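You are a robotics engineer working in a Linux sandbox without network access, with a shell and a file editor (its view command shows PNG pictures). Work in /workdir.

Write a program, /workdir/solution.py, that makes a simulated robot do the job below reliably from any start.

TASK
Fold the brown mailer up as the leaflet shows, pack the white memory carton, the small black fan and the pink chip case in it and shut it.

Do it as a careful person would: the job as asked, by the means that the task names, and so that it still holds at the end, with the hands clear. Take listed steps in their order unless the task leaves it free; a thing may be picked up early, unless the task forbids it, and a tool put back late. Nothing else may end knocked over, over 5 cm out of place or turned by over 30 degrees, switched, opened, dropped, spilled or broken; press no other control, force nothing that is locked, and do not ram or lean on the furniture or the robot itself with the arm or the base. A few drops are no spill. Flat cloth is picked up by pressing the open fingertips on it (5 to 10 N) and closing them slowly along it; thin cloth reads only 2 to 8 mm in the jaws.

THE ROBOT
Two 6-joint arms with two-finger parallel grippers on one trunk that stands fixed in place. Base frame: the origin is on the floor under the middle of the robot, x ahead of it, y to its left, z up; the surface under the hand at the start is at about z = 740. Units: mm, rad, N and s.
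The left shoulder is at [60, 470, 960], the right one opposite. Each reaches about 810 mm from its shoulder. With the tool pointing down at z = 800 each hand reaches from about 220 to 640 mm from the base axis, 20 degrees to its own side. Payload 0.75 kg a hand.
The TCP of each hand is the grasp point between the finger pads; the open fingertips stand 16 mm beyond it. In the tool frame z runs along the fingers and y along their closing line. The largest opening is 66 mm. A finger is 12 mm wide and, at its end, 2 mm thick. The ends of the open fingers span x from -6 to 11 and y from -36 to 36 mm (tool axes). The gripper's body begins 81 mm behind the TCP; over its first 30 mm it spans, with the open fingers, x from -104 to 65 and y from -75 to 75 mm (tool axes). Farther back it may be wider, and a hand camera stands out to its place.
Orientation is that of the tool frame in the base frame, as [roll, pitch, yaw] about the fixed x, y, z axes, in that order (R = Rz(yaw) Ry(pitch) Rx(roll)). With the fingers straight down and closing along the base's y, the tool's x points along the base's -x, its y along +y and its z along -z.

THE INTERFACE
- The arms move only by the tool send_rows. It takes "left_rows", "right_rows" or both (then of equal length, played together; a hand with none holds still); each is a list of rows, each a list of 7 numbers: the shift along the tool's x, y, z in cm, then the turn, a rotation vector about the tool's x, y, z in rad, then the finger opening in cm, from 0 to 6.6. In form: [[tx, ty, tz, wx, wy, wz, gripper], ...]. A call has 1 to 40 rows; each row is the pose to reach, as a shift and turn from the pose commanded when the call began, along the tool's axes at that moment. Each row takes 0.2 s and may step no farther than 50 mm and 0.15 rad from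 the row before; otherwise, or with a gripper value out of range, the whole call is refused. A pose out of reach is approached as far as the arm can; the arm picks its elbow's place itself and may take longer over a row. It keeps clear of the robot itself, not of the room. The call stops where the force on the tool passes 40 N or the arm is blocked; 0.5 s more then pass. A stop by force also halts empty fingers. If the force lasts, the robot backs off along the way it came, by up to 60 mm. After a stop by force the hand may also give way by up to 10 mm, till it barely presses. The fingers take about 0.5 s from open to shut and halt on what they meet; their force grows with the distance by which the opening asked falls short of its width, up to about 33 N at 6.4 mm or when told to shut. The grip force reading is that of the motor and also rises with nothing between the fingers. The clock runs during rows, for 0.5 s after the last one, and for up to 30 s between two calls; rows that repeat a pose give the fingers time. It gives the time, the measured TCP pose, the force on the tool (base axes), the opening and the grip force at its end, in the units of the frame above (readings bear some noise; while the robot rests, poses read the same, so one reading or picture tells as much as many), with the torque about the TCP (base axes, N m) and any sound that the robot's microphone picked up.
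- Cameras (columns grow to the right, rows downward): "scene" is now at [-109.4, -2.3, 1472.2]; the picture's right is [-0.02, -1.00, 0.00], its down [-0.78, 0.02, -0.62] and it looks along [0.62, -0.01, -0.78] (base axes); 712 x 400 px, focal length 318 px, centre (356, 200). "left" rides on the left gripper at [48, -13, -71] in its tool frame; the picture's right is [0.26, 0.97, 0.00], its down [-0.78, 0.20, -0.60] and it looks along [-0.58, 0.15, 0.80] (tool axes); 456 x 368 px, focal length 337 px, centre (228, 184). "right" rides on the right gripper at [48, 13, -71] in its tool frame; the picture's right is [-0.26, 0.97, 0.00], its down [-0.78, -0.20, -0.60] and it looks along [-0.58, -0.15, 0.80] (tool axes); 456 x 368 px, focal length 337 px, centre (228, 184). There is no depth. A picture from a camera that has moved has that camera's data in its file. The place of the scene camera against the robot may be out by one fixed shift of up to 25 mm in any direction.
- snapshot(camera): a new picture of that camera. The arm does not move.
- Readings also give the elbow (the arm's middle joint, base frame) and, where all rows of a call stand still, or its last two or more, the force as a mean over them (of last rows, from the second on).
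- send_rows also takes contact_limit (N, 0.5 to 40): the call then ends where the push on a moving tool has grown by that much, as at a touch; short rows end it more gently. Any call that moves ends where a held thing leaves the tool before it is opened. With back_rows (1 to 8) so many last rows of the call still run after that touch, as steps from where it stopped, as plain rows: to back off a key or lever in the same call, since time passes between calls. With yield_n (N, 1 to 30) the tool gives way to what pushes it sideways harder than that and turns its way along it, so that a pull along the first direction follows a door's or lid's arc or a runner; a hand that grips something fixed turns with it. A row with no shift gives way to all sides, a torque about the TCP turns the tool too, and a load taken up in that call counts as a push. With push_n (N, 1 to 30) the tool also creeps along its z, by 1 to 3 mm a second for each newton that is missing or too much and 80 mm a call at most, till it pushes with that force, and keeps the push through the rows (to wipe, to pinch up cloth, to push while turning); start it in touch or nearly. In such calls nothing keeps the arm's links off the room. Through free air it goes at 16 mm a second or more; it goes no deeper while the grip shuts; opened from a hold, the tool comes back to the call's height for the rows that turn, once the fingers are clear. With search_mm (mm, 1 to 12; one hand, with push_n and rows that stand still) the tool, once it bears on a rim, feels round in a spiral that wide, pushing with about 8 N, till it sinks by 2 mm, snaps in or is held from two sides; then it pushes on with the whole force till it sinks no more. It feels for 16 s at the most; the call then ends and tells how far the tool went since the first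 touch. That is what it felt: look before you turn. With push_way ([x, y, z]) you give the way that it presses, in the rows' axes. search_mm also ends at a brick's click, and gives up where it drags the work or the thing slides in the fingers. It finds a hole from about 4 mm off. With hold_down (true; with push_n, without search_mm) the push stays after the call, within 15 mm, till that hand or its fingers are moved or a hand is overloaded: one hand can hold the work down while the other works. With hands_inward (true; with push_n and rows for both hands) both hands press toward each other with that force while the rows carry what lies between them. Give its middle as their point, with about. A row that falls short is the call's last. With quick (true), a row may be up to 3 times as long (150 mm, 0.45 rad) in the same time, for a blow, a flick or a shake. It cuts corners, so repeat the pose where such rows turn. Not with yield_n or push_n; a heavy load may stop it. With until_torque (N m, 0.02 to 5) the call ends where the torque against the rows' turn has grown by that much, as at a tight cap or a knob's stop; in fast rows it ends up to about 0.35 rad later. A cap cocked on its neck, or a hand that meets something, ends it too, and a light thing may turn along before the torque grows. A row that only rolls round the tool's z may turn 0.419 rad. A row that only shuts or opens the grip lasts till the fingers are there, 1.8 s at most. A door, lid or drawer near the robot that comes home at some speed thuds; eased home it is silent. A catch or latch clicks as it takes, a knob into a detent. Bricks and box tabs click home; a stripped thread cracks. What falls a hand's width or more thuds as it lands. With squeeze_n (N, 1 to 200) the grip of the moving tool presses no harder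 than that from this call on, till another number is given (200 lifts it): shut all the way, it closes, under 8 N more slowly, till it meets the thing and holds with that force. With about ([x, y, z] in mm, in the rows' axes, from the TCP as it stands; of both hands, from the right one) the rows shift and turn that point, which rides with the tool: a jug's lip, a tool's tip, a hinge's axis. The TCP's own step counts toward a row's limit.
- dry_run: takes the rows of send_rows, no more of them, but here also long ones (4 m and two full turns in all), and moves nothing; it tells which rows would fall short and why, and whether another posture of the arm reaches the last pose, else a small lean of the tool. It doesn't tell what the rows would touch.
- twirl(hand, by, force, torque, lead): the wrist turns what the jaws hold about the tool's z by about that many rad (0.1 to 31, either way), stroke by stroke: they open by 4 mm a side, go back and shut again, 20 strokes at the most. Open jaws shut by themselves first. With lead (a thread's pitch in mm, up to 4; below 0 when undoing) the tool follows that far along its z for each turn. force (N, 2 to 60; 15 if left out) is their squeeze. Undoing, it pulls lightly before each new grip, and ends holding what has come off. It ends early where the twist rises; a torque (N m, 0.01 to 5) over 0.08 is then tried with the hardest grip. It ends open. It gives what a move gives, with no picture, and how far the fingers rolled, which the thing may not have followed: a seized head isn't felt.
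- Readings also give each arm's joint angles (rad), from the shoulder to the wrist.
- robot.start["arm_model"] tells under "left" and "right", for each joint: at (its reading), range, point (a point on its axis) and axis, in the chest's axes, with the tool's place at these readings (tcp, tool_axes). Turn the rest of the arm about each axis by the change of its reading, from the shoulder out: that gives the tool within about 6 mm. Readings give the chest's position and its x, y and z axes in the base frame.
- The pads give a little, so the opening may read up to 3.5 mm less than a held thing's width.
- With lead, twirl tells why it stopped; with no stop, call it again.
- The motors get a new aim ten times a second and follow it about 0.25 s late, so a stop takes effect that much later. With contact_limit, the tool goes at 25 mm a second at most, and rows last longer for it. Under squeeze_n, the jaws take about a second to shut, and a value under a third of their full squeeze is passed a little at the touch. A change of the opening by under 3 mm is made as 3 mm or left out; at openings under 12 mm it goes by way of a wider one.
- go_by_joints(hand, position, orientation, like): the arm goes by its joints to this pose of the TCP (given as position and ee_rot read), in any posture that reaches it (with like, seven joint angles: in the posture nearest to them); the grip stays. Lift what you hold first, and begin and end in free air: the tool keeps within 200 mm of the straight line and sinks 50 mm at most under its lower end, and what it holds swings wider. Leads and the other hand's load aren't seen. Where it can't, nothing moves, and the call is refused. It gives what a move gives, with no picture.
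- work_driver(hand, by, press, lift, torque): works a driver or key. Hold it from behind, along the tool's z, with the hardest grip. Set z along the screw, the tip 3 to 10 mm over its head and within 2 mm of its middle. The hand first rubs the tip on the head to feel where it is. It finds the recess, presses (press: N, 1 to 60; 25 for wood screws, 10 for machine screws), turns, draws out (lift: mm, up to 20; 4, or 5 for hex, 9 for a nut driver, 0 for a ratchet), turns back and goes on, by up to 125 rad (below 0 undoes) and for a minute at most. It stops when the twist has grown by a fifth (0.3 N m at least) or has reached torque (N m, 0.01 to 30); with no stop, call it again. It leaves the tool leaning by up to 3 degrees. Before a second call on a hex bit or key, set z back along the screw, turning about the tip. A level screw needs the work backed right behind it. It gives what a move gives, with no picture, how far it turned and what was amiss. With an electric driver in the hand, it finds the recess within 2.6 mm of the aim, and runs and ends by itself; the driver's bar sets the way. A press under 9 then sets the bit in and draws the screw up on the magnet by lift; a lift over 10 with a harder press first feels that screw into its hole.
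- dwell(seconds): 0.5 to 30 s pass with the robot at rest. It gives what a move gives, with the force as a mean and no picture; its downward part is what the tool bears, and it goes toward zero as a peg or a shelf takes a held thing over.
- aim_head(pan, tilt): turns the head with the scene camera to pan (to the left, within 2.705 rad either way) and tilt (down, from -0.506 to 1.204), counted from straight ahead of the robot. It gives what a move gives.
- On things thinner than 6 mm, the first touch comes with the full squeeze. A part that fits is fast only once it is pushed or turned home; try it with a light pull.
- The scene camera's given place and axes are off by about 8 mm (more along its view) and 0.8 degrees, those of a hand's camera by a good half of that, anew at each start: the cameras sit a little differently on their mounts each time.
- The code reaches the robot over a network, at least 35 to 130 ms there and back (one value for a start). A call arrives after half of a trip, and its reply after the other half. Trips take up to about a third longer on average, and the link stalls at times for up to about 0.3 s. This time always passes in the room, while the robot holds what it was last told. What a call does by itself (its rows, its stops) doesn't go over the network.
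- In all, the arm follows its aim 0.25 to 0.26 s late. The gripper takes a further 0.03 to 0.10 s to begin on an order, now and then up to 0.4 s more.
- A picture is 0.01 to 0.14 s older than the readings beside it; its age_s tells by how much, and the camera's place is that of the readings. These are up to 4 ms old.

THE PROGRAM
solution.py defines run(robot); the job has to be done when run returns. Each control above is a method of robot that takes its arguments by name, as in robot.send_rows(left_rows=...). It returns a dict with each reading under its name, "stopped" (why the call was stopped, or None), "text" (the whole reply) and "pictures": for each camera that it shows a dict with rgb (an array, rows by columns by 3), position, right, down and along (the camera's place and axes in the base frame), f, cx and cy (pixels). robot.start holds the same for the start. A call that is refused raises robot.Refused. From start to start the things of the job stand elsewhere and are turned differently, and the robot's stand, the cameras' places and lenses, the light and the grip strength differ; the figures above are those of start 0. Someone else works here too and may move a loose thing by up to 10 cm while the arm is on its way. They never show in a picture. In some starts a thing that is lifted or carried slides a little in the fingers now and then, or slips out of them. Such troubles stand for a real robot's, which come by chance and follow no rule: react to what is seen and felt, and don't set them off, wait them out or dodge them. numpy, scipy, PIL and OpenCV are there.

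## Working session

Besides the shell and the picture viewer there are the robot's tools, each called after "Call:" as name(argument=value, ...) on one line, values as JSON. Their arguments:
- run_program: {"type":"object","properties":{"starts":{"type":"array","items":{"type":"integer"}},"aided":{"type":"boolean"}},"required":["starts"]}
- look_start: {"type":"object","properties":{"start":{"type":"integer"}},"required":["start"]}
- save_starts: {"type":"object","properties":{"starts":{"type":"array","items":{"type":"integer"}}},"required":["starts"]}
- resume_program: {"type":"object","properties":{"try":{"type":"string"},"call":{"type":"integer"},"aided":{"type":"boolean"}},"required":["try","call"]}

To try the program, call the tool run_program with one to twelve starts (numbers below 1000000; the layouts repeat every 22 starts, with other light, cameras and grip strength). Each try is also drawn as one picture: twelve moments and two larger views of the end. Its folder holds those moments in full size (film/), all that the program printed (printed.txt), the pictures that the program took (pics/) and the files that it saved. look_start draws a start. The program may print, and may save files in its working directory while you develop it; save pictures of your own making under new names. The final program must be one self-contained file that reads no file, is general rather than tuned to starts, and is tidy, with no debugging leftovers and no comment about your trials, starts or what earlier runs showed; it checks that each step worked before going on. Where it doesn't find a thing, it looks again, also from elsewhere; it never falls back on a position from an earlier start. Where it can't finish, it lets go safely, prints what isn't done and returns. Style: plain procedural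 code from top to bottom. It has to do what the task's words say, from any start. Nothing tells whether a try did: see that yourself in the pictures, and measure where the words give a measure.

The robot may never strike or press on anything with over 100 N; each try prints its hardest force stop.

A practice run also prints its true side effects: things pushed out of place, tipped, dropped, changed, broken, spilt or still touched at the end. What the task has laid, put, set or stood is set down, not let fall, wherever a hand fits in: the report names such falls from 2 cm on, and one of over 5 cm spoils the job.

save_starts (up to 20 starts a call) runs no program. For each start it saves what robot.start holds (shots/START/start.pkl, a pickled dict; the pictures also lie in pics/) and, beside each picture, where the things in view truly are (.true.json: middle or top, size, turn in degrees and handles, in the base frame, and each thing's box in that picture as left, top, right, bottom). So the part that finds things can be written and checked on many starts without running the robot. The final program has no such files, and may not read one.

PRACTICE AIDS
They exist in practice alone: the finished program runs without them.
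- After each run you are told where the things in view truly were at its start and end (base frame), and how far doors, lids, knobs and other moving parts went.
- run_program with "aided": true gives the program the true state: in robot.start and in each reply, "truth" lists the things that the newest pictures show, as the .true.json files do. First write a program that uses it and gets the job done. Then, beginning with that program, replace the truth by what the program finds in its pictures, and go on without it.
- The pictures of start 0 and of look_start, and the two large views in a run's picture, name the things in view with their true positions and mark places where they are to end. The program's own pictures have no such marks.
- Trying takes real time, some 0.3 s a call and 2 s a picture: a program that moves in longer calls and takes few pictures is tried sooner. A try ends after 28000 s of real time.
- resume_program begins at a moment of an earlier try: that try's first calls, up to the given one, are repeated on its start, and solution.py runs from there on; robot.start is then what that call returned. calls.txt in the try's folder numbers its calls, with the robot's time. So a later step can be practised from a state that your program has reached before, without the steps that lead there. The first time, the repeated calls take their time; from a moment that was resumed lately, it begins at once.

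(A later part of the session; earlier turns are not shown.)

```bash
cd /workdir; cat src/a_core.py src/b_mailer.py
```

```text
"""Fold the brown mailer, pack the carton, the fan and the chip case in it, and shut it."""
import re
from contextlib import suppress

import cv2
import numpy as np
from scipy.ndimage import map_coordinates
from scipy.optimize import least_squares
from scipy.spatial.transform import Rotation

HANDS = ('left', 'right')
SIDES = {'left': 1, 'right': -1}
TABLE = 740.
X, Y, Z = np.eye(3)
DOWN = np.diag([-1., 1, -1])
TIP = np.array([3., 0, 16])
JOINTS = [0, 1, 3, 4, 5, 6]
STIFFNESS = np.array([125., 260, 230, 42, 60, 17])

ARM = {}
NOW = {}


class GiveUp(Exception):
    """A step cannot be done."""


def attempts(trouble, count=3):
    """Count the tries at a step, and give up when they are spent."""
    yield from range(count)
    raise GiveUp(trouble)


# ---------------------------------------------------------------- poses

def unit(v):
    return np.asarray(v, float) / np.linalg.norm(v)


def spin(vector):
    return cv2.Rodrigues(np.asarray(vector, float))[0]


def turn(axis, degrees):
    return spin(unit(axis) * np.radians(degrees))


def turn_vector(R):
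    return Rotation.from_matrix(R).as_rotvec()


def pose(R, p):
    M = np.eye(4)
    M[:3, :3], M[:3, 3] = R, p
    return M


def inverse(M):
    return pose(M[:3, :3].T, -M[:3, :3].T @ M[:3, 3])


def apply(M, points):
    return np.asarray(points, float) @ M[:3, :3].T + M[:3, 3]


def squared_up(R):
    U, _, V = np.linalg.svd(R)
    return U @ V


def camera_pose(shot):
    return pose(squared_up(np.array([shot['right'], shot['down'], shot['along']]).T), shot['position'])


def heading(M):
    return np.degrees(np.arctan2(M[1, 0], M[0, 0]))


def wrapped(degrees):
    return (degrees + 180) % 360 - 180


def lean(azimuth, tilt, yaw):
    """Fingers down and closing along the y axis turned by yaw, then tilted to point toward the azimuth."""
    return turn(turn(Z, azimuth)[:, 1], -tilt) @ turn(Z, yaw) @ DOWN


def at(R, p, point=TIP):
    """The tool pose that puts a point of the tool at p."""
    return pose(R, np.asarray(p, float) - R @ np.asarray(point, float))


# ---------------------------------------------------------------- kinematics

def chain(hand, q):
    arm, A, points, axes = ARM[hand], np.eye(4), [], []
    for point, axis, angle in zip(arm['points'], arm['axes'], q - arm['zero']):
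        points.append(A[:3, :3] @ point + A[:3, 3])
        axes.append(A[:3, :3] @ axis)
        R = spin(axis * angle)
        A = A @ pose(R, point - R @ point)
    return A @ arm['tool'], np.array(points), np.array(axes)


def forward(hand, q):
    return chain(hand, q)[0]


def jacobian(hand, q):
    M, points, axes = chain(hand, q)
    return M, np.vstack([np.cross(axes, M[:3, 3] - points).T, axes.T])


def solve(hand, goal, q, margin=.03, calm=0.):
    """Joint angles near q for a pose, and how far they miss it (mm). Calm keeps a straight wrist from spinning."""
    low, high = ARM[hand]['range'].T
    start, stay = q, np.array([0, 0, 0, calm, 0, calm]) ** 2
    for _ in range(40):
        M, J = jacobian(hand, q)
        J[3:] *= 50
        error = np.r_[goal[:3, 3] - M[:3, 3], 50 * turn_vector(goal[:3, :3] @ M[:3, :3].T)]
        stiff, pull = J.T @ J + np.diag(stay + 4), J.T @ error + stay * (start - q)
        step = np.linalg.solve(stiff, pull)
        stuck = np.where(step < 0, q <= low + margin, q >= high - margin)
        if stuck.any():
            step = np.linalg.solve(stiff + np.diag(1e12 * stuck), pull)
        if np.abs(step).max() < 3e-5:
            break
        q = np.clip(q + step * min(1, .3 / np.abs(step).max()), low + margin, high - margin)
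    return q, np.linalg.norm(error)


def joints(hand):
    return ARM[hand]['q'] + ARM[hand]['offset']


def tool(hand):
    return forward(hand, joints(hand))


def aimed(hand):
    return forward(hand, ARM[hand]['aim'])


def tip(hand, point=TIP):
    return apply(tool(hand), point)


# ---------------------------------------------------------------- moving

def take_readings(reply):
    NOW.update(reply=reply, clicks=NOW.get('clicks', 0) + reply.get('text', '').count('click'))
    for hand in HANDS:
        arm = ARM[hand]
        arm['read'] = pose(Rotation.from_euler('xyz', reply[hand + '_ee_rot']).as_matrix(), reply[hand + '_position'])
        arm['q'] = solve(hand, arm['read'], np.array(reply[hand + '_joint angles'])[JOINTS], -.1)[0]
        arm['width'] = reply[hand + '_gripper_width']
        if reply.get('stopped'):
            # A stop leaves both arms commanded to rest where they are.
            arm.update(command=forward(hand, arm['q'] - .8 * sag_and_friction(hand, arm['q'])[0]), adrift=True)


def connect(robot, start):
    NOW.update(robot=robot, angles=dict.fromkeys(CREASES, 0.))
    for hand in HANDS:
        model = start['arm_model'][hand]
        chest = np.array(start['chest position']).round(-1)
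        ARM[hand] = dict(
            zero=np.array(model['at'])[JOINTS], range=np.array(model['range'])[JOINTS],
            points=np.array(model['point'])[JOINTS] + chest, axes=[unit(model['axis'][j]) for j in JOINTS],
            tool=pose(squared_up(np.array(model['tool_axes']).T), np.array(model['tcp']) + chest),
            offset=np.zeros(6), bias=np.zeros(6), way=np.zeros(6), grip=66., adrift=True)
    take_readings(start)
    for hand, arm in ARM.items():
        arm.update(command=arm['read'], aim=arm['q'], mount=inverse(arm['read']) @ camera_pose(start['pictures'][hand]))


def sag_and_friction(hand, q):
    """How far the joints hang below their command, and how far they trail it when moving."""
    lever = -jacobian(hand, q)[1][2] / 1000
    return (np.radians([0, .38 + 1.43 * lever[1] + .51 * q[1], 1.36 * lever[2] - .07, 1.69 * lever[3] - .05, 0, 0]),
            np.radians([.17, .57 + .85 * lever[1] + .22 * q[1], .4, .08 + abs(lever[3]), .23, .18]))


def lead(hand, q, way, push):
    """How far the command must lead the joints against their sag, their friction and a force at the fingertips."""
    sag, friction = sag_and_friction(hand, q)
    M, J = jacobian(hand, q)
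    torque = J.T @ np.r_[push, np.cross(M[:3, :3] @ TIP, push)] / 1000
    return friction * way - sag + ARM[hand]['bias'] + torque / STIFFNESS


def between(A, B, share):
    R = A[:3, :3] @ spin(turn_vector(A[:3, :3].T @ B[:3, :3]) * share)
    return at(R, apply(A, TIP) * (1 - share) + apply(B, TIP) * share)


def steps_between(A, B, step):
    far = np.linalg.norm(apply(A, TIP) - apply(B, TIP)) / step
    return int(max(far, np.linalg.norm(turn_vector(A[:3, :3].T @ B[:3, :3])) / min(.135, step / 120))) + 1


def send(commands, resumes=2, **options):
    """Play lists of commanded poses, 40 rows at a time; False if the robot stopped early."""
    for first in range(0, max(map(len, commands.values())), 40):
        rows = {}
        for hand, poses in commands.items():
            back = inverse(ARM[hand]['command'])
            rows[hand + '_rows'] = [
                [*map(float, (back @ M)[:3, 3] / 10), *map(float, turn_vector((back @ M)[:3, :3])),
                 float(ARM[hand]['grip'] / 10)] for M in poses[first:first + 40]]
        reply = NOW['robot'].send_rows(**rows, **options)
        for hand, poses in commands.items():
            ARM[hand]['command'] = poses[first:first + 40][-1]
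            ARM[hand]['adrift'] |= 'short by' in reply['text']
        take_readings(reply)
        if reply['stopped']:
            row = re.search(r'row (\d+).*left the tool', reply['stopped'])
            if row and resumes and all(ARM[hand]['grip'] for hand in commands):
                # Open fingers hold nothing: they only lost touch with the card.
                rest = {hand: poses[first + int(row[1]):] or poses[-1:] for hand, poses in commands.items()}
                return send(in_small_steps(rest, 15), resumes - 1, **options)
            for hand in commands:
                ARM[hand]['aim'] = joints(hand)
            return False
    return True


def anchor(hand):
    """Rows count from the robot's own commanded pose: make it the one kept here. Needs free air."""
    arm = ARM[hand]
    with suppress(NOW['robot'].Refused):
        reply = NOW['robot'].go_by_joints(
            hand=hand, position=arm['command'][:3, 3].tolist(), like=list(NOW['reply'][hand + '_joint angles']),
            orientation=Rotation.from_matrix(arm['command'][:3, :3]).as_euler('xyz').tolist())
        arm['adrift'] = False
        take_readings(reply)


def in_small_steps(commands, step=45.):
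    """Put rows between commanded poses that lie too far apart for one row."""
    hands = list(commands)
    result = {hand: [] for hand in hands}
    last = {hand: ARM[hand]['command'] for hand in hands}
    for row in zip(*commands.values()):
        count = 1 + int(max(max(np.linalg.norm(M[:3, 3] - last[hand][:3, 3]) / step,
                                np.linalg.norm(turn_vector(M[:3, :3] @ last[hand][:3, :3].T)) / .14)
                            for hand, M in zip(hands, row)))
        for hand, M in zip(hands, row):
            result[hand] += [between(last[hand], M, (i + 1) / count) for i in range(count)]
            last[hand] = M
    return result


def travel(paths, step=25., push=None, rest=1, **options):
    """Lead the true tools of one or both hands through equally many poses, on from their last aims."""
    poses = {hand: [aimed(hand)] for hand in paths}
    for goals in zip(*paths.values()):
        count = max(steps_between(poses[hand][-1], goal, step) for hand, goal in zip(paths, goals))
        for hand, goal in zip(paths, goals):
            poses[hand] += [between(poses[hand][-1], goal, (i + 1) / count) for i in range(count)]
    commands = {}
    for hand in paths:
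        arm, commands[hand] = ARM[hand], []
        q = arm['aim']
        force = np.asarray((push or {}).get(hand, np.zeros(3)), float)
        for goal in poses[hand][1:]:
            last, (q, miss) = q, solve(hand, goal, q, calm=6)
            if miss > 12:
                raise GiveUp('a place is out of reach of the %s hand' % hand)
            arm['way'] = np.clip(arm['way'] + (q - last) / np.radians(.12), -1, 1)
            commands[hand].append(forward(hand, q - arm['offset'] + lead(hand, q, arm['way'], force)))
        commands[hand] += commands[hand][-1:] * rest
        arm['aim'] = q
    return send(in_small_steps(commands, min(45., 1.6 * step)), **options)


def move(hand, path, grip=None, push=None, **options):
    if grip is not None:
        ARM[hand]['grip'] = grip
    return travel({hand: path if isinstance(path, list) else [path]},
                  push=None if push is None else {hand: push}, **options)


def place(hand, path, tolerance=1., tries=4, **options):
    """Move through free air and correct until the fingertips are at the last pose."""
    goal = path[-1] if isinstance(path, list) else path
    move(hand, path, **options)
    for _ in range(tries):
        if np.linalg.norm(tip(hand) - apply(goal, TIP)) < tolerance:
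            break
        arm = ARM[hand]
        arm['bias'] = np.clip(arm['bias'] + .5 * (arm['aim'] - joints(hand)), -.015, .015)
        arm['aim'] = joints(hand)
        move(hand, goal, rest=0)
    return np.linalg.norm(tip(hand) - apply(goal, TIP))


def posture_for(hand, path):
    """The joint angles at the first pose from which the arm follows the whole path best, and its miss (mm)."""
    low, high = ARM[hand]['range'].T
    poses = [between(A, B, share) for A, B in zip(path, path[1:]) for share in np.linspace(0, 1, steps_between(A, B, 30) + 1)[1:]]
    seeds = [solve(hand, path[0], np.r_[.8, .5, 1.4, 0, 1.2, roll])[0] for roll in (-2.2, -.7, .7, 2.2)]
    seeds += [q * [1, 1, 1, 1, -1, 1] - np.pi * np.sign(q) * [0, 0, 0, 1, 0, 1] for q in seeds]
    found = []
    for seed in seeds:
        first, miss = solve(hand, path[0], seed)
        if any(np.abs(first - other).max() < .05 for _, _, other in found):
            continue
        q, room = first, min(1, *(first - low), *(high - first))
        for goal in poses:
            q, error = solve(hand, goal, q, calm=6)
            miss, room = max(miss, error), min(room, *(q - low), *(high - q))
        miss += 50 * max(0, .12 - room)
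        found.append((max(miss, 2) / 2 - room + min(.6, max(0, -1.5 * first[4])), miss, first))
    _, miss, first = min(found, key=lambda entry: entry[0])
    return first, miss


def swing(hand, goal, ahead=(), grip=None, **options):
    """Go by the joints through free air, into the posture that suits the poses ahead."""
    arm = ARM[hand]
    q, miss = posture_for(hand, [goal, *ahead])
    if miss > 12:
        raise GiveUp('a place is out of reach of the %s hand' % hand)
    if np.abs(q - arm['aim']).max() < .03 and grip in (None, arm['grip']):
        return
    arm['bias'] = np.zeros(6)
    count = int(np.abs((q - arm['aim']) / [.07, .07, .09, .12, .12, .12]).max()) + 1
    path = [forward(hand, arm['aim'] + (q - arm['aim']) * (i + 1) / count) for i in range(count)]
    if move(hand, path, grip, step=40, **options) and (arm['adrift'] or np.linalg.norm(tip(hand) - apply(path[-1], TIP)) > 10):
        anchor(hand)


def set_grip(hand, width, rest=1, **options):
    ARM[hand]['grip'] = width
    return send({hand: [ARM[hand]['command']] * rest}, **options)


def wait(seconds):
    take_readings(NOW['robot'].dwell(seconds=seconds))


def raised(M, height):
    return pose(np.eye(3), height * Z) @ M


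def lift(hand, height, **options):
    return move(hand, raised(aimed(hand), height), **options)


def backed(M, distance):
    """A tool pose drawn back along the fingers."""
    return M @ pose(np.eye(3), -Z * distance)


def unload(hand):
    """Take the push off a fingertip that rests on something, so that it is about to rise."""
    arm, q = ARM[hand], joints(hand)
    arm['way'] = np.clip(np.linalg.solve(jacobian(hand, q)[1], np.r_[Z, 0, 0, 0]) / np.radians(.03), -1, 1)
    send(in_small_steps({hand: [forward(hand, arm['q'] + lead(hand, q, arm['way'], np.zeros(3)))]}))

# ---------------------------------------------------------------- the mailer
# Its frame: origin under the middle of the base, u (x) toward the lid, v (y) to the left.

CARD = 2.6


def mirrored(half):
    return half + [(u, -v) for u, v in half[::-1]]


def mailer_panels():
    """For each panel: its parent, a point and the axis of its crease, and its outline in the flat blank."""
    panels = {
        'base': (None, (0, 0), X, mirrored([(-59, 98.2), (59, 98.2)])),
        'front': ('base', (-59, 0), Y, mirrored(
            [(-111.5, 3), (-114.5, 7.5), (-122, 10.5), (-122, 95.5), (-59, 95.5)])),
        'back': ('base', (59, 0), -Y, mirrored([(59, 95.5), (121.9, 95.5)])),
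        'lid': ('back', (121.9, 0), -Y, mirrored([(121.9, 87.6), (236.1, 87.6)])),
        'tuck': ('lid', (236.1, 0), -Y, mirrored(
            [(236.1, 82.5), (273, 82.5), (283, 79.7), (290.7, 72.3), (293.7, 61.5)]))}
    ear = [(62.3, 95.5), (62.3, 149.8), (104, 149.8), (119, 123), (119, 95.5)]
    sides = {
        'front ear': ('front', 95, [(-u, v) for u, v in ear[::-1]]),
        'back ear': ('back', 95, ear),
        'wing': ('lid', 87.3, [(124.8, 87.6), (129.2, 104.6), (144.8, 122.7), (172.4, 141), (211.3, 141), (229.5, 87.6)]),
        'outer': ('base', 98.25, [(-60.5, 98.2), (-60.5, 161.4), (60.5, 161.4), (60.5, 98.2)]),
        'top': ('outer', 161.4, [(-56.5, 161.4), (-56.5, 168.1), (56.5, 168.1), (56.5, 161.4)]),
        'inner': ('top', 168.1, [(-56.5, 168.1), (-53.2, 229.2), (-42, 229.2), (-40, 231.6), (-22, 231.6), (-20, 229.2),
                                 (20, 229.2), (22, 231.6), (40, 231.6), (42, 229.2), (53.2, 229.2), (56.5, 168.1)])}
    for side, sign in SIDES.items():
        for name, (parent, v, outline) in sides.items():
            panels[side + ' ' + name] = (parent if parent in panels else side + ' ' + parent, (0, sign * v), sign * X,
                                         [(a, sign * b) for a, b in outline[::sign]])
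    return panels


PANELS = mailer_panels()
CREASES = list(PANELS)[1:]
OUTLINES = {name: np.c_[outline, np.full(len(outline), CARD / 2)] for name, (_, _, _, outline) in PANELS.items()}


def folded(angles):
    """Where each panel lies in the mailer's frame when its creases stand at these angles."""
    frames = {}
    for name, (parent, point, axis, _) in PANELS.items():
        point, R = np.r_[point, CARD / 2], spin(axis * np.radians(angles.get(name, 0.)))
        frames[name] = frames.get(parent, np.eye(4)) @ pose(R, point - R @ point)
    return frames
```

```bash
cd /workdir; cat src/d_look.py; cat src/f_pack.py
```

```text
# ---------------------------------------------------------------- following the mailer

RIMS = {name: dashes(np.r_[outline, outline[:1]], 6) for name, outline in OUTLINES.items()}


def drawn(view, box, angles):
    """For each pixel, the number of the panel that shows there, or 0."""
    labels = np.zeros(view['light'].shape, np.uint8)
    shapes = [apply(box @ frame, OUTLINES[name]) for name, frame in folded(angles).items()]
    depths = [np.linalg.norm(shape.mean(0) - view['eye'][:3, 3]) + 20 * ('ear' in name) for name, shape in zip(PANELS, shapes)]
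    for number in np.argsort(depths)[::-1]:
        cv2.fillPoly(labels, [(8 * project(view, view['eye'], shapes[number])).astype(np.int32)], int(number) + 1, shift=3)
    return labels


def agreement(views, box, angles):
    """The area (mm2) of card that a shape covers, less what it covers of the table and of unevenly lit card."""
    total = 0
    for view in views:
        labels = drawn(view, box, angles)
        shown = labels > 0
        labels, card, shade = labels[shown], view['card'][shown], np.log(view['light'][shown] + 5)
        weight = np.maximum(card, 0)
        means = np.bincount(labels, shade * weight) / (np.bincount(labels, weight) + 1e-9)
        pixel = np.linalg.norm((view['eye'] - box)[:3, 3]) / view['f']
        total += (card - weight * np.minimum(1.5 * abs(shade - means[labels]), .8)).sum() * pixel ** 2
    return total


def scan_creases(views, box, angles, likely, names, turns):
    """Try each of these creases at other angles, keeping the best."""
    for name in sorted(names, key=CREASES.index):
        trials = [{**angles, name: angles[name] + turned} for turned in turns]
        if name == 'back':
            trials += [{**trial, 'lid': angles['lid'] - turned} for trial, turned in zip(trials, turns)]
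        trials = [trial for trial in trials if trial[name] <= max(angles[name], 150 if name == 'back' else 106)]
        angles = max(trials, key=lambda trial: agreement(views, box, trial) - 4 * abs(trial[name] - likely[name]))
    return angles


def silhouette(view, box, angles):
    """The pieces of each panel's rim that show against the background, all running the same way round."""
    labels, rims = drawn(view, box, angles), {}
    for number, (name, frame) in enumerate(folded(angles).items(), 1):
        C = inverse(box @ frame) @ view['eye']
        pieces = np.r_[RIMS[name], RIMS[name][:, ::-1]]
        uv = project(view, C, pieces)
        normal = (uv[:, 1] - uv[:, 0])[:, ::-1] * [-1, 1]
        normal /= np.linalg.norm(normal, axis=1)[:, None] + 1e-9
        inside, outside = (map_coordinates(labels, (uv[:, 0] + k * normal).T[::-1], order=0, cval=99) for k in (-1.5, 2.5))
        outward = np.sign(((project(view, C, pieces + Z) - uv)[:, 0] * normal).sum(1))
        rims[name] = (pieces + outward[:, None, None] * Z * CARD / 2)[(inside == number) & (outside == 0)]
    return rims


def fit_mailer(views, box, angles, likely, doubtful, radii):
    """Lay the mailer's silhouette on the card's edges, by its pose and all its creases."""
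    def unpack(x):
        return box @ pose(turn(Z, x[2]), [x[0], x[1], 0]), dict(zip(CREASES, middle + x[3:]))

    def model(x):
        moved, bent = unpack(x)
        frames = folded(bent)
        return [project(view, inverse(moved) @ view['eye'], np.concatenate([apply(frames[name], rim[name]) for name in PANELS]))
                for view, rim in zip(views, rims)]

    def search(view):
        warmth = view['tint'] * view['light']
        return lambda pieces, radius: find_edges(warmth, abs(view['card']), pieces, radius * (1 + (view['camera'] in HANDS)), 8)
    rims = [silhouette(view, box, angles) for view in views]
    middle = np.array([(angles if name in doubtful else likely)[name] for name in CREASES])
    spread = np.r_[20, 20, 6, [6 if name in doubtful else 1.2 for name in CREASES]]
    start = np.r_[0, 0, 0, [angles[name] for name in CREASES] - middle]
    return unpack(fit(model, [*map(search, views)], spread, radii, start)[0])


def bare_table(view, box, angles):
    """The area (mm2) that shows as table in a band just within the mailer's outline."""
    pixel = np.linalg.norm((view['eye'] - box)[:3, 3]) / view['f']
    within = cv2.distanceTransform((drawn(view, box, angles) > 0).astype(np.uint8), cv2.DIST_L2, 3) * pixel
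    return ((view['card'] < -.5) & (abs(within - 10) < 5)).sum() * pixel ** 2


def fit_from(views, likely, doubtful):
    """The mailer's pose and creases that fit the pictures best, starting from likely angles."""
    box = NOW['box']
    for reach, turned in ((128, 36), (24, 6)):
        found = match_mailer(views[-1], box[:3, 3], reach, heading(box) + np.arange(-turned, turned + 1, 3), likely)[0]
        box = max((box, found), key=lambda box: agreement(views, box, likely))
    box, angles = fit_mailer(views, box, likely, likely, doubtful, (8, 5))
    for turns, radii in ((range(-90, 91, 6), (5, 3)), (range(-6, 7, 2), (3, 2))):
        box, angles = fit_mailer(views, box, scan_creases(views, box, angles, likely, doubtful, turns), likely, doubtful, radii)
    return box, angles


def track(views, expected, doubtful):
    """Find the mailer in the pictures, be its creases as expected, as before or halfway; False if nothing fits."""
    changes = {name: likely - angle(name) for name, likely in expected.items()}
    fits = []
    for share in (1, .5, 0) if any(abs(change) > 30 for change in changes.values()) else (1,):
        likely = {name: angle(name) + share * changes.get(name, 0) for name in CREASES}
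        box, angles = fit_from(views, likely, doubtful)
        if np.mean([bare_table(view, box, angles) for view in views]) < 600:
            fits.append((agreement(views, box, angles) + 400 * share, box, angles))
    if fits:
        _, NOW['box'], NOW['angles'] = max(fits, key=lambda entry: entry[0])
    return bool(fits)


def look(holder=None, **expected):
    """Bring the mailer's pose and its creases up to date; the creases just worked on come with their likely angles."""
    expected = {name.replace('_', ' '): angle for name, angle in expected.items()}
    free = [hand for hand in HANDS if hand != holder]
    for attempt in attempts('the mailer does not look as it should'):
        for hand in free:
            park(hand, (80, 30, 130)[attempt])
        views = [picture(camera) for camera in (*free, 'scene')]
        if track(views, expected, CREASES if attempt == 2 else list(expected)):
            chart_obstacles(views[-1])
            return


def in_place():
    """Whether the scene camera still shows the mailer where it was."""
    return bare_table(picture('scene'), NOW['box'], NOW['angles']) < 400


def angle(name):
    return NOW['angles'][name]


# ---------------------------------------------------------------- room on the table

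CHART = dict(corner=np.array([0., -600]), size=(225, 325), pitch=4.)


def chart_obstacles(scene):
    """Keep a map of the distance to the blue things on the table: the board and the cloth."""
    chart = from_above(scene, scene['tint'] < -.18, z=TABLE + 8, **CHART)
    _, patches, sizes, _ = cv2.connectedComponentsWithStats((chart > .5).astype(np.uint8))
    chart = (patches > 0) & (sizes[patches, cv2.CC_STAT_AREA] > 200)
    NOW['blue'] = NOW.get('blue', chart) | chart
    NOW['room'] = cv2.distanceTransform((~NOW['blue']).astype(np.uint8), cv2.DIST_L2, 5) * CHART['pitch']


def near_edge(scene):
    """How far ahead of the robot the table is seen to begin."""
    lit = from_above(scene, scene['bright'], (150, -150), (70, 130), 3, TABLE).mean(0)
    return 150 + 3 * np.flatnonzero(np.r_[0, lit] < .5)[-1]


def spot(x, y, yaw, turns=(0,), nearer=(0, -10), **wrists):
    """The pose nearest to the wished one to which the mailer slides freely, and at which the wrists reach their work."""
    frames = folded(NOW['angles'])
    points = np.concatenate([apply(frames[name], RIMS[name][:, 0]) for name in PANELS])
    points = points[points[:, 2] < 30]
    margin = np.where(points[:, 1] > 0, 25, 8)
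    here = np.r_[NOW['box'][:2, 3], heading(NOW['box'])]

    def room(where):
        cells = (apply(on_table(*where), points)[:, :2] - CHART['corner']) / CHART['pitch']
        return map_coordinates(NOW['room'], cells.T[::-1], order=1, mode='nearest')

    def cost(shift):
        goal = np.add((x, y, yaw), shift)
        crowding = sum(np.maximum(margin * share - room(here + (goal - here) * share), 0).sum() for share in (.4, .7, 1))
        overreach = sum(max(0, np.linalg.norm(apply(on_table(*goal), wrist) - ARM[hand]['points'][1]) - 582)
                        for hand, wrist in wrists.items())
        return np.abs(shift) @ [4, 1, 4] + 3 * crowding + 100 * overreach
    shifts = [(dx, dy, turned) for dx in (10, *nearer) for dy in range(-64, 121, 8) for turned in turns]
    return on_table(*np.add((x, y, yaw), min(shifts, key=cost)))

# ---------------------------------------------------------------- packing

ITEMS = {
    'memory carton': dict(size=(92, 40, 17), colour=(205, 203, 195), label=(47, 31), print=(95, 115, 165), place=-39),
    'fan': dict(size=(50, 50, 16), colour=(48, 48, 48), label=(15, 15), print=(200, 195, 180), place=32),
    'chip case': dict(size=(61, 41, 16), colour=(205, 126, 146), label=(43, 24), print=(165, 155, 143), place=-5.5)}
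ON_BOARD, ON_TABLE, IN_MAILER = (8, (105, 133, 152)), (0, (175, 175, 172)), (CARD, (120, 92, 66))
HUES = np.array([[.3, .3, .3], [3, -3, 0], [.8, .8, -1.6]]).T
HAND_BODY = np.array([(x, y, z) for x, half in ((-104, 28), (-34, 75), (24, 75), (63, 28))
                      for y in (-half, half) for z in (-78, -135)])


def match_top(view, item, ground, near, reach, yaws, pitch):
    """The score (1 at best), place and turn at which an item's top, with a little ground round it, fits a picture best."""
    half = int(np.hypot(*item['size'][:2]) / 2 / pitch) + 3
    corner = np.asarray(near[:2]) - reach - half * pitch
    chart = from_above(view, view['rgb'] @ HUES, corner, [int(2 * reach / pitch) + 2 * half + 1] * 2, pitch,
                       TABLE + ground[0] + item['size'][2], cv2.BORDER_REPLICATE)
    grid, found = np.dstack(np.mgrid[-half:half + 1, -half:half + 1][::-1]) * pitch, []
    for yaw in yaws:
        def within(size, margin=0):
            beyond = (abs(grid @ turn(Z, yaw)[:2, :2]) - np.divide(size[:2], 2)).max(2, keepdims=True)
            return np.clip((margin - beyond) / pitch + .5, 0, 1)
        top, label = within(item['size']), within(item['label'])
        template = ((1 - top) * ground[1] + (top - label) * item['colour'] + label * item['print']) @ HUES
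        weight = np.float32(within(item['size'], 6) > .5)
        template = np.float32(weight * (template - (weight * template).sum((0, 1)) / weight.sum()))
        sums = [cv2.matchTemplate(layer, weight, cv2.TM_CCORR) for layer in (*cv2.split(chart), (chart ** 2).sum(2))]
        spread = sums[3] - sum(total ** 2 for total in sums[:3]) / weight.sum() + 600 * weight.sum()
        scores = cv2.matchTemplate(chart, template, cv2.TM_CCORR) / np.sqrt(spread * (template ** 2).sum())
        _, score, _, cell = cv2.minMaxLoc(scores)
        found.append((score, *(corner + (np.array(cell) + half) * pitch), yaw))
    return max(found)


def match_item(view, name, near, reach, grounds=(ON_BOARD, ON_TABLE)):
    """An item's pose (at its bottom) within reach of a point, on the ground that fits best, and its score."""
    found = []
    for ground in grounds:
        _, x, y, yaw = match_top(view, ITEMS[name], ground, near, reach, range(0, 180, 10), 3.)
        found.append((*match_top(view, ITEMS[name], ground, (x, y), 5, yaw + np.arange(-7.5, 8, 1.5), .8), ground[0]))
    score, x, y, yaw, height = max(found)
    return pose(turn(Z, yaw), [x, y, TABLE + height]), score


def sightings(name):
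    """Where an item seems to lie, and how surely: to the scene camera, then to the right hand's from several places."""
    stand_back()
    yield match_item(picture('scene'), name, [450, -250], 290)
    for y in (-330, -130, 30):
        swing('right', facing('right', [300, y, 1070], [430, y, TABLE]), grip=66, rest=2)
        yield match_item(picture('right'), name, [430, y], 200)


def way_into_box(name, grip):
    """The right hand's poses from beside the mailer to an item's place in it."""
    place = ITEMS[name]['place']
    return [NOW['box'] @ pose(turn(Z, yaw), p) @ grip
            for yaw, p in ((-32, [-50, -200, 84]), (0, [3, place, 84]), (0, [3, place, CARD]))]


def choose_grip(name, item):
    """Of the ways to take an item across its width, the one that the arm follows best: the item's turn and the grip."""
    def strain(path):
        body = apply(path[-1], HAND_BODY)
        crowding = np.minimum(PLATE[0] - body[:, 0], PLATE[1] + 15 - body[:, 2]).max()
        return posture_for('right', path)[1] + max(0, crowding) / 2
    length, width, _ = ITEMS[name]['size']
    choices = []
    for tilt in (8, 13, 18, 23):
        grip = at(lean(0, tilt, 180), [0, 0, 6 + tilt / 12])
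        setting_down = strain(way_into_box(name, grip))
        for turned in range(0, 360, 90 if length == width else 180):
            taking = item @ pose(turn(Z, turned), np.zeros(3)) @ grip
            detour = abs(heading(inverse(NOW['box']) @ item @ pose(turn(Z, turned), np.zeros(3))))
            choices.append((setting_down + strain([raised(taking, 80), taking]) + tilt / 20 + detour / 200, turned, grip))
    return min(choices, key=lambda choice: choice[0])[1:]


def gaps_beside(view, name, item):
    """The free width on an item's left and right, up to the items that are still to be packed."""
    across = np.array([100., -100])
    for other in list(ITEMS)[list(ITEMS).index(name) + 1:]:
        there, score = match_item(view, other, item[:3, 3], 75)
        top = apply(inverse(item) @ there, np.mgrid[-.5:.5:41j, -.5:.5:41j, :1].reshape(3, -1).T * ITEMS[other]['size'])
        if score > .52 and np.linalg.norm((there - item)[:2, 3]) > 35:
            across = np.r_[across, top[abs(top[:, 0]) < 13, 1]]
    return np.array([across[across > 0].min(), -across[across <= 0].max()]) - ITEMS[name]['size'][1] / 2


def close_in(name, item):
    """Bring the hand's camera over an item, following it if it is moved; gives its pose, the grip and the gaps, or None."""
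    period = 90 if name == 'fan' else 180
    for _ in range(4):
        turned, grip = choose_grip(name, item)
        item = item @ pose(turn(Z, turned), np.zeros(3))
        hover = item @ grip @ pose(np.eye(3), [14, 0, -60])
        if posture_for('right', [raised(hover, 25), item @ grip])[1] > 12:
            break
        swing('right', raised(hover, 25), [item @ grip], grip=66, squeeze_n=200)
        place('right', hover, tolerance=3, rest=2)
        view = picture('right')
        seen, score = match_item(view, name, item[:3, 3], 130)
        if score < .52:
            break
        twist = (heading(seen) - heading(item) + period / 2) % period - period / 2
        moved = np.linalg.norm((seen - item)[:2, 3])
        item = pose(turn(Z, heading(item) + twist), seen[:3, 3])
        if moved < 20 and abs(twist) < 20:
            return item, grip, gaps_beside(view, name, item)
        lift_clear('right')
    lift_clear('right')


def pick(name, aside):
    """Shut the right hand on an item, unless a finger lands on something; gives the grip, or None if none is seen."""
    width = ITEMS[name]['size'][1]
    for item, score in sightings(name):
        found = close_in(name, item) if score > .42 else None
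        if found:
            item, grip, gaps = found
            left, right = np.clip((gaps - 3) / 2, 3, min(10, 33 - width / 2))
            NOW['taken from'] = taking = item @ pose(np.eye(3), Y * ((left - right) / 2 + aside)) @ grip
            place('right', raised(taking, 22), tolerance=1.5, grip=width + left + right)
            move('right', taking, step=10)
            if (tip('right') - apply(taking, TIP))[2] < 6:
                place('right', taking, tolerance=1.5, tries=2, rest=0)
                set_grip('right', 0, rest=3)
            return grip


def lift_clear(hand):
    low = TABLE + 110 - tip(hand)[2]
    if low > 0:
        lift(hand, low)


def make_room():
    """Open the fingers between the carton and the fan, to leave a gap for the chip case."""
    R = lean(0, 18, 180)
    place('right', [on_box(R, [6, -5.5, 80]), on_box(R, [6, -5.5, 30])], grip=0, tolerance=1.5)
    place('right', on_box(R, [6, -5.5, 10]), tolerance=1.5, tries=2, step=10)
    unload('right')
    for width in (20, 32, 42):
        set_grip('right', width, rest=2)
    set_grip('right', 24, rest=2)
    lift('right', 80, step=15)


def set_down(goal):
    place('right', raised(goal, 24), tolerance=1.5, step=15)
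    move('right', goal, step=6, push=-2 * Z)
    unload('right')
    set_grip('right', min(66, ARM['right']['width'] + 6), rest=3)
    lift('right', 18, step=4, rest=0)
    lift('right', 67, step=15)


def lies_inside(name):
    """Whether the right hand's camera sees an item in the mailer."""
    grip = choose_grip(name, NOW['box'])[1]
    over = NOW['box'] @ pose(np.eye(3), [8, 0, 95]) @ grip
    swing('right', way_into_box(name, grip)[0], [over], grip=66)
    move('right', over, rest=2)
    item, score = match_item(picture('right'), name, NOW['box'][:3, 3], 70, [IN_MAILER])
    return score > .5 and (abs(apply(inverse(NOW['box']), item[:3, 3])[:2]) < [45, 80]).all()


def pack(name):
    def held():
        return ARM['right']['grip'] == 0 and holds('right', ITEMS[name]['size'][1] - 6, ITEMS[name]['size'][1] + 4)
    for attempt in attempts('the %s is not found or does not stay in the fingers' % name, 6):
        grip = pick(name, (0, 0, 2.5, -2.5)[attempt % 4])
        maybe_inside = grip is None
        if held():
            lift('right', 70, step=15)
        if held():
            swing('right', way_into_box(name, grip)[0], way_into_box(name, grip)[1:])
        if held() and not in_place():
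            look('right')
        if held():
            maybe_inside = True
            move('right', way_into_box(name, grip)[1], step=20)
        if held():
            set_down(way_into_box(name, grip)[2])
            return
        if ARM['right']['grip'] == 0:
            set_grip('right', 66, rest=2)
        lift_clear('right')
        if maybe_inside and lies_inside(name):
            return


def let_go_of_wall(hand):
    set_grip(hand, 30, rest=2)
    leave(hand, [0, 0, 85], [-20, 80 * SIDES[hand], 40])


def take_wall(hand):
    R, v = lean(0, 0, 180), 94 * SIDES[hand]
    for _ in attempts('the %s wall does not stay in the fingers' % hand):
        swing(hand, on_box(R, [-10, v * 1.6, 130]), [on_box(R, [0, v, 40])], grip=34, squeeze_n=200)
        place(hand, [on_box(R, [0, v, 100]), on_box(R, [0, v, 75])], tolerance=2)
        move(hand, on_box(R, [0, v, 38]), step=12)
        set_grip(hand, 0, rest=3)
        if holds(hand, 5, 12):
            return
        let_go_of_wall(hand)
        look()


def pack_all():
    let_go_of_wall('right')
    park('right')
    carry('left', 360, 80, 44, 3, right=[-78, 36, 206])
    let_go_of_wall('left')
    look(front=87, back=88, lid=-12)
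    pack('memory carton')
    pack('fan')
    make_room()
    pack('chip case')
    look()
```

```bash
cd /workdir; cat src/e_fold.py
```

```text
# ---------------------------------------------------------------- handling the mailer

def on_box(R, p, point=TIP):
    """The tool pose that puts a point of the tool at p, with R and p given in the mailer's frame."""
    return NOW['box'] @ at(R, p, point)


def on_panel(panel, point, angles):
    return apply(folded(angles)[panel], point)


def on_lid(back, lid, r, v):
    return on_panel('lid', [121.9 + r, v, CARD / 2], dict(back=back, lid=lid))


def fingertip(side, width):
    return np.array([3., side * width / 2, 16])


def low_finger(R, width):
    return fingertip(-np.sign(R[2, 1]), width)


def press(hand, R, p, force, grip, point=TIP):
    p = np.asarray(p, float)
    swing(hand, on_box(R, p + 65 * Z, point), [on_box(R, p, point)], grip=grip, squeeze_n=200)
    place(hand, on_box(R, p + 9 * Z, point), tolerance=1.5)
    move(hand, on_box(R, p, point), step=6, push=-force * Z)
    ARM[hand]['way'] = np.zeros(6)
    move(hand, aimed(hand), push=-force * Z, rest=0)


def hold_down(hand, u, v, force, grip, least_tilt=30, bound_for=None):
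    """Press on the flat card, leaning the hand as its reach asks, here and where the mailer is bound for."""
    reach = max((apply(box, [u, v, 0])[:2] - ARM[hand]['points'][0][:2]
                 for box in (NOW['box'], bound_for) if box is not None), key=np.linalg.norm)
    azimuth = np.degrees(np.arctan2(reach[1], reach[0])) - heading(NOW['box'])
    tilt = np.clip((np.linalg.norm(reach) - 550) / 3.5, least_tilt, 45)
    press(hand, lean(azimuth, tilt, azimuth), [u, v, CARD + tilt / 9], force, grip)


def leave(hand, *shifts, **options):
    """Move a hand by shifts given in the mailer's frame, one after the other."""
    start = aimed(hand)
    move(hand, [pose(np.eye(3), NOW['box'][:3, :3] @ shift) @ start for shift in np.cumsum(shifts, 0)], **options)


def carry(hand, x, y, yaw, force=0, **leeway):
    """Slide the mailer by the part that a hand holds."""
    goal = spot(x, y, yaw, **leeway)
    move(hand, goal @ inverse(NOW['box']) @ aimed(hand), step=15, push=-force * Z)
    NOW['box'] = goal


def holds(hand, thinnest=1., thickest=5.):
    return thinnest < ARM[hand]['width'] < thickest


# ---------------------------------------------------------------- the front and back walls

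def drag(goal, side, least_tilt):
    """Slide the mailer with a finger of each hand pressed on its flat side flaps."""
    for attempt in attempts('the mailer does not slide into place', 6):
        rest = inverse(NOW['box']) @ goal
        if np.linalg.norm(rest[:2, 3]) < 8 + 2 * attempt and abs(heading(rest)) < 3.5 + attempt:
            return
        for hand in HANDS:
            v = side * SIDES[hand]
            ahead = side < 150 and apply(NOW['box'], [35, v, 0])[0] < max(300, NOW['edge'] + 25)
            hold_down(hand, 88 if ahead else 35, v, 10, 0, least_tilt, goal)
        stages = [NOW['box'] @ pose(turn(Z, heading(rest) * share), rest[:3, 3] * share) for share in (.25, .5, .75, 1)]
        paths = {hand: [at(aimed(hand)[:3, :3], apply(box @ inverse(NOW['box']) @ aimed(hand), TIP)) for box in stages]
                 for hand in HANDS}
        travel(paths, step=8, push={hand: 5 * unit((paths[hand][-1] - aimed(hand))[:3, 3] + Z) - 10 * Z for hand in HANDS})
        travel({hand: [raised(backed(tool(hand), 40), 30)] for hand in HANDS})
        NOW['box'] = goal
        look()


def crack_lid():
    """Push one wide-open finger along the table against the left wing's edge, and lift until the lid's crease gives."""
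    R = lean(199, 6, 109)
    finger = low_finger(R, 66)
    overreach = np.linalg.norm((apply(NOW['box'], [62, 25, 0]) - ARM['right']['points'][0])[:2]) - 723
    hold_down('right', 62, 25 - np.clip(1.15 * overreach, 0, 60), 18, 66, 43)
    press('left', R, [228, 107.6, -3], 2, 66, finger)
    move('left', on_box(R, [205.3, 99.8, -3], finger), step=3, push=-4 * Z, rest=3)
    move('left', [on_box(R, on_lid(0, lid, 83.4, 99.8) - Z, finger) for lid in (0, *range(4, 53, 6))], step=4, rest=0)
    leave('left', [0, 0, 30], [25, 8, 20])
    leave('right', [0, 0, 15], [-50, -80, 60])
    look(lid=15, back=0)


def stand_lid_up():
    """Push the raised wing's edge up with one finger, slide along to the lid and pinch it."""
    contact = low_finger(lean(199, 22, 109), 50) - 16 * Z
    path = [on_box(lean(np.interp(a, [20, 80], [199, 180]), np.interp(a, [40, 90], [22, 0]), np.interp(a, [20, 80], [109, 90])),
                   on_lid(0, a, np.interp(a, [10, 30], [96, 94]), 113), contact)
            for a in np.linspace(np.clip(angle('lid'), 11, 80), 91, 17)]
    outside = pose(np.eye(3), NOW['box'][:3, :3] @ [16, 2, -1.5]) @ path[0]
    hold_down('right', 62, -34, 15, 66, 41)
    swing('left', raised(outside, 65), path, grip=50, squeeze_n=200)
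    place('left', outside, tolerance=2)
    move('left', path, step=10, rest=0)
    R = lean(0, 0, 90)
    place('left', [on_box(R, on_lid(0, 91, 94, 48), contact), on_box(R, [122, 48, 90])], tolerance=9, tries=1, step=15)
    set_grip('left', 0, rest=2)
    leave('right', [0, 0, 15], [-50, -80, 60])
    NOW['angles'].update(back=3, lid=86)


def pinch_standing_lid():
    grip = on_box(lean(180, 90 - angle('back') - angle('lid'), 90), on_lid(angle('back'), angle('lid'), 86, 48))
    swing('left', backed(grip, 115), [grip], grip=50, squeeze_n=200)
    place('left', grip, tolerance=3)
    set_grip('left', 0, rest=2)


def take_lid():
    for _ in attempts('the lid does not come up', 10):
        if angle('back') + angle('lid') > 65:
            pinch_standing_lid()
        else:
            drag(spot(max(290, NOW['edge'] + 20), 140, -3, (10, 5, 0, -5, -10), (0, -10, -20), left=[294, 135, 266]), 122, 0)
            if angle('lid') < 6:
                crack_lid()
            if angle('lid') < 6:
                continue
            stand_lid_up()
        if holds('left'):
            return
        leave('left', [0, 0, 0], [0, 120, 20], grip=66)
        look(lid=angle('lid') / 2, back=angle('back'))


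def crease_front():
    """With the front wall pressed flat, lift the base by the lid: that breaks the front crease."""
    def lifted(a):
        return on_box(lean(180, np.interp(a, [0, 60], [0, 8]), 90),
                      [-59 + np.interp(a, [0, 60], [0, 12]), 48, 89] + 178 * turn(Y, -a)[:, 0])
    carry('left', max(396, NOW['edge'] + 130), 160, -15, turns=(0, -5, -10), right=[-97, -190, 145], left=[122, 48, 296])
    look('left', back=3, lid=86)
    hold_down('right', -80, -52, 14, 0)
    move('left', [lifted(a) for a in range(8, 65, 8)], step=12)
    wait(5)
    leave('right', [0, 0, 10], [-30, -40, 58])
    move('left', [lifted(a) for a in (48, 32, 16, 0)], step=15)
    look('left', front=32, back=3, lid=86)


def lid_grip(back):
    """The left hand's pose, pinching the lid, that holds the back wall at an angle."""
    upright = np.interp(back, [10, 60, 110, 130, 160], [90, 78, 78, 85, 105])
    lag = np.interp(back, [10, 80, 105, 130], [0, 11, 11, 6])
    return on_box(lean(180, 90 - upright + lag, 90), on_lid(back, upright - back, 86, 48))


def raise_back():
    carry('left', 368, 160, -8, turns=(0, -5, -10), right=[-37, -180, 145], left=[165, 48, 327])
    look('left', back=angle('back'), lid=angle('lid'))
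    hold_down('right', -20, -45, 17, 66)
    forward_push = NOW['box'][:3, :3] @ [-3, 0, 0]
    move('left', [lid_grip(a) for a in (*range(5, 96, 15), 104) if a > angle('back') - 5], step=12, push=forward_push)
    for force in (6, 10, 14, 18):
        move('left', lid_grip(122), step=12, push=forward_push - force * Z, rest=2)
        if NOW['reply']['left_force'][2] > 8:
            break
    leave('right', [0, -5, 20], [-20, -70, 60], [-30, -50, 50])
    move('left', lid_grip(135), step=10, push=-force * Z)
    look('left', back=132, lid=-52)


def pinch_lid_lower():
    """A lid that levers the fingers apart needs a longer hold."""
    set_grip('left', 16, rest=2)
    place('left', on_box(lean(180, 90 - angle('back') - angle('lid'), 90), on_lid(angle('back'), angle('lid'), 80, 48)),
          tolerance=4, tries=1, step=8)
    set_grip('left', 0, rest=2)


def overfold_back():
    """Card springs back by two fifths, so the wall goes far past upright and stays there a while."""
    move('left', [lid_grip(a) for a in (135, 145)], step=10, push=-6 * Z)
    for back in (152, 157, 161, 163, 163, 164, 164, 165, 165):
        move('left', lid_grip(back), step=10, push=-(back - 150.) * Z)
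        wait(5)
        if tip('left')[2] < apply(lid_grip(156), TIP)[2] or NOW['reply']['left_force'][2] > 23.5:
            break
    wait(6)
    move('left', [lid_grip(a) for a in (150, 135, 120)] + [on_box(lean(180, 12, 90), on_lid(100, -22, 86, 48))], step=15)
    set_grip('left', 66, rest=2)
    leave('left', [8, 30, 5], [0, 100, 5], [-60, 30, 10])
    look(back=90, lid=-24, left_back_ear=-35, right_back_ear=-35)


def front_grip(front, sideways=0, high=2):
    """The left hand's pose, pinching the front wall, that holds it at an angle."""
    return on_box(turn(Y, front - 90) @ lean(-90, sideways, -90),
                  on_panel('front', [-59 - 44, 55, CARD / 2], dict(front=front)) + high * Z)


def take_front():
    """Pinch the front wall's raised edge and turn the wall upright; the hand then leans out of the way."""
    def over(depth):
        edge = on_panel('front', [-122, 55, CARD / 2], NOW['angles'])
        return on_box(R, edge + (4 - .1 * depth) * turn(Y, -32)[:, 0] + depth * R[:, 2])
    for _ in attempts('the front wall does not stay in the fingers'):
        drag(spot(415, 140, -23, (0, -5, -10)), 200, 25)
        # Tilted straight away from its shoulder, the wrist would lock: the hand then leans aside a little.
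        reach = np.array([-122, 55, 0]) - apply(inverse(NOW['box']), ARM['left']['points'][0])
        aside = np.interp(np.degrees(np.arctan2(reach[1], reach[0])), [-22, 3], [0, -14])
        R = turn(Y, -32) @ lean(-90, aside, -90)
        raising = [front_grip(a, aside * share) for a, share in ((65, 1), (80, .7), (95, .3), (105, 0))]
        swing('left', over(-70), [over(19), *raising, front_grip(90, 33)], grip=44, squeeze_n=200)
        place('left', [over(-15), over(19)], tolerance=2)
        set_grip('left', 0, rest=2)
        lift('left', 24, step=8)
        if holds('left', 1, 8):
            break
        lift('left', 50, grip=44)
        look(front=angle('front'))
    move('left', raising, step=12)
    move('left', front_grip(90), step=15)
    move('left', [front_grip(90, sideways, 0) for sideways in (10, 20, 33)], step=15, push=-4 * Z)
    NOW['angles']['front'] = 88


def fold_walls():
    for _ in attempts('the front and back walls do not stay up', 5):
        if not holds('left'):
            take_lid()
        if angle('front') < 22:
            crease_front()
        if angle('front') >= 22 and holds('left'):
            raise_back()
            if angle('back') <= 115 and holds('left', 1, 14):
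                pinch_lid_lower()
        if angle('back') > 115 and holds('left'):
            overfold_back()
        if angle('back') > 78 and not holds('left'):
            break
    take_front()


# ---------------------------------------------------------------- the ears and the side walls

def behind_ear(side, wall, ear, high, out, gap):
    """A point behind an ear that stands at an angle on its upright wall."""
    name = '%s %s ear' % (side, wall)
    return on_panel(name, [(59 + high) * (1 if wall == 'back' else -1), SIDES[side] * (95 + out), CARD / 2 - gap],
                    {wall: 88, name: ear})


def fold_front_ear(hand):
    R, end = (lean(-85, 28, -115), 153) if hand == 'left' else (lean(110, 33, 185), 164)

    def behind(ear, high=30, out=40, gap=10):
        return on_box(R, behind_ear(hand, 'front', ear, high, out, gap))
    swing(hand, behind(0, 90, 75, 22), [behind(0), behind(end)], grip=0, squeeze_n=200)
    place(hand, behind(0, gap=22), tolerance=3)
    move(hand, [behind(ear) for ear in (*range(0, 121, 20), 135, 150, end)], step=12)
    wait(8)
    move(hand, [behind(ear, gap=12) for ear in (140, 120, 100, 80, 60)] + [behind(60, 60, 90, 15)], step=20)


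def fold_back_ear(hand):
    """The closed fingers go in under the wing, behind the ear, and sweep it round."""
    s = SIDES[hand]
    R = lean(-86 * s, 48, -150 * s)

    def behind(ear, gap=6, out=42):
        return on_box(lean(-s * np.interp(ear, [25, 150], [86, 72]), np.interp(ear, [50, 120], [48, 40]), -150 * s),
                      behind_ear(hand, 'back', ear, 20, out, gap))

    def beside(u, v, z):
        return on_box(R, [u, s * v, z])
    way_in = [beside(118, 170, 36), beside(118, 122, 18)]
    sweep = [beside(95, 131, 18), beside(70, 140, 18)] + [behind(ear) for ear in (25, 50, 75, 100, 120, 135, 150, 156)]
    way_out = [behind(140, 12), behind(120, 12, 38), behind(100, 12, 33), behind(80, 12, 33), beside(26, 190, 50), beside(10, 210, 100)]
    swing(hand, beside(60, 215, 70), way_in + sweep + way_out, grip=0)
    place(hand, way_in, tolerance=3)
    move(hand, sweep, step=12)
    wait(8)
    move(hand, way_out, step=20)


def raise_side(hand, holder, pivot):
    """The holder tips the mailer, a finger goes under the side flap, and lifts it against the ears."""
    s, held = SIDES[hand], aimed(holder)
    R = lean(-112 * s, 40, -22 * s)
    finger = low_finger(R, 66)

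    def under(outer, out):
        return on_box(R, on_panel(hand + ' outer', [25, s * (98.25 + out), 0], {hand + ' outer': outer}), finger)

    def beside(v, z):
        return on_box(R, [25, s * v, z], finger)
    swing(hand, beside(265, 80), [under(0, 112), under(97, 100)], grip=66)
    tipping = turn(X, s * np.degrees(64 / (229 + pivot)))
    axis = np.array([0, -s * pivot, 0])
    move(holder, NOW['box'] @ pose(tipping, axis - tipping @ axis) @ inverse(NOW['box']) @ held, step=10)
    place(hand, [beside(245, 36), beside(232, 24), beside(210, 15)], tolerance=3)
    move(holder, held, step=10, push=-10 * Z)
    move(hand, [under(a, np.interp(a, [7, 40, 90], [113, 110, 100])) for a in (14, 20, 28, 36, 48, 60, 75, 90, 97)], step=12)
    wait(3)
    move(hand, [under(a, 105) for a in (75, 55, 35)] + [under(35, 150), beside(280, 140)], step=20)


def right_back_wall(hand):
    """Pull the back wall upright by its ear, which would else stand in the way of the rolled flap."""
    R, v = lean(0, 20, 180), 95 * SIDES[hand]
    swing(hand, on_box(R, [-5, v, 140]), [on_box(R, [18, v, 20])], grip=40, squeeze_n=200)
    place(hand, [on_box(R, [12, v, 76]), on_box(R, [28, v, 32])], tolerance=2, tries=2)
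    set_grip(hand, 0, rest=3)
    set_grip(hand, 0, squeeze_n=6)
    move(hand, on_box(R, [19, v, 22]), step=4, push=-4 * Z, rest=3)
    set_grip(hand, 40, rest=2, squeeze_n=200)
    move(hand, on_box(R, [-5, v, 140]))


def roll_side(hand):
    """One finger rolls the flap over the ears, both squeeze it, and a push down clicks its tabs home."""
    s, R = SIDES[hand], lean(0, 0, 180)

    def inner_finger(v, z, width=66):
        return on_box(R, [0, s * v, z], fingertip(-s * np.sign(R[1, 1]), width))
    swing(hand, inner_finger(230, 120), [inner_finger(62, 28)], grip=66, squeeze_n=200)
    place(hand, inner_finger(215, 68), tolerance=3)
    move(hand, [inner_finger(*p) for p in ((180, 75), (150, 92), (120, 102), (100, 104), (80, 101), (62, 92), (54, 76), (52, 56))], step=12)
    for v, z, width in ((54, 50, 54), (58, 36, 46), (64, 24, 38), (72, 18, 30)):
        move(hand, inner_finger(v, z, width), grip=width, step=10, rest=2)
    move(hand, on_box(R, [0, s * 94, 23]), grip=0, step=3)
    set_grip(hand, 0, rest=3)
    for z in (17, 12):
        if NOW['clicks'] < 2:
            move(hand, on_box(R, [0, s * 94, z]), rest=3, step=4, push=-5 * Z, squeeze_n=6)
    move(hand, on_box(R, [0, s * 94, 23]), rest=3, squeeze_n=200)


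def fold_ears(hand, holder):
    folds = {hand + ' front ear': fold_front_ear, hand + ' back ear': fold_back_ear}
    for attempt in attempts('the %s ears do not stay in' % hand, 4):
        for name, fold in folds.items():
            if angle(name) < 84:
                fold(hand)
        look(holder, **dict.fromkeys(folds, 92))
        if min(map(angle, folds)) >= 81 - 2 * attempt:
            return


def raise_flap(hand, holder, pivot):
    for _ in attempts('the %s flap does not come up' % hand):
        raise_side(hand, holder, pivot)
        look(holder, **{hand + ' outer': 46})
        if angle(hand + ' outer') > 30:
            return


def lock_wall(hand, holder):
    """Roll a side flap in until both its tabs have clicked; the hand keeps its grip on the finished wall."""
    locked = {hand + ' outer': 90, hand + ' top': 82, hand + ' inner': 98, hand + ' front ear': 90, hand + ' back ear': 90}
    NOW['clicks'] = 0
    for _ in attempts('the %s wall does not lock' % hand, 4):
        roll_side(hand)
        if NOW['clicks'] >= 2 and holds(hand, 5, 12):
            NOW['angles'].update(locked)
            return
        set_grip(hand, 50, rest=2)
        lift(hand, 100)
        look(holder, **locked)


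def fold_sides():
    carry('left', 402, 130, -22, 8, turns=(0, -3), right=[4, -167, 198])
    look('left', front=88)
    fold_ears('right', 'left')
    raise_flap('right', 'left', 229)
    carry('left', 355, 92, 0, 5, right=[-3, -81, 266])
    look('left')
    right_back_wall('right')
    lock_wall('right', 'left')
    set_grip('left', 24, rest=2)
    move('left', backed(aimed('left'), 75))
    carry('right', 365, 105, -5, 5)
    look('right', front=87, back=88, lid=-12)
    fold_ears('left', 'right')
    raise_flap('left', 'right', 99)
    lock_wall('left', 'right')
```

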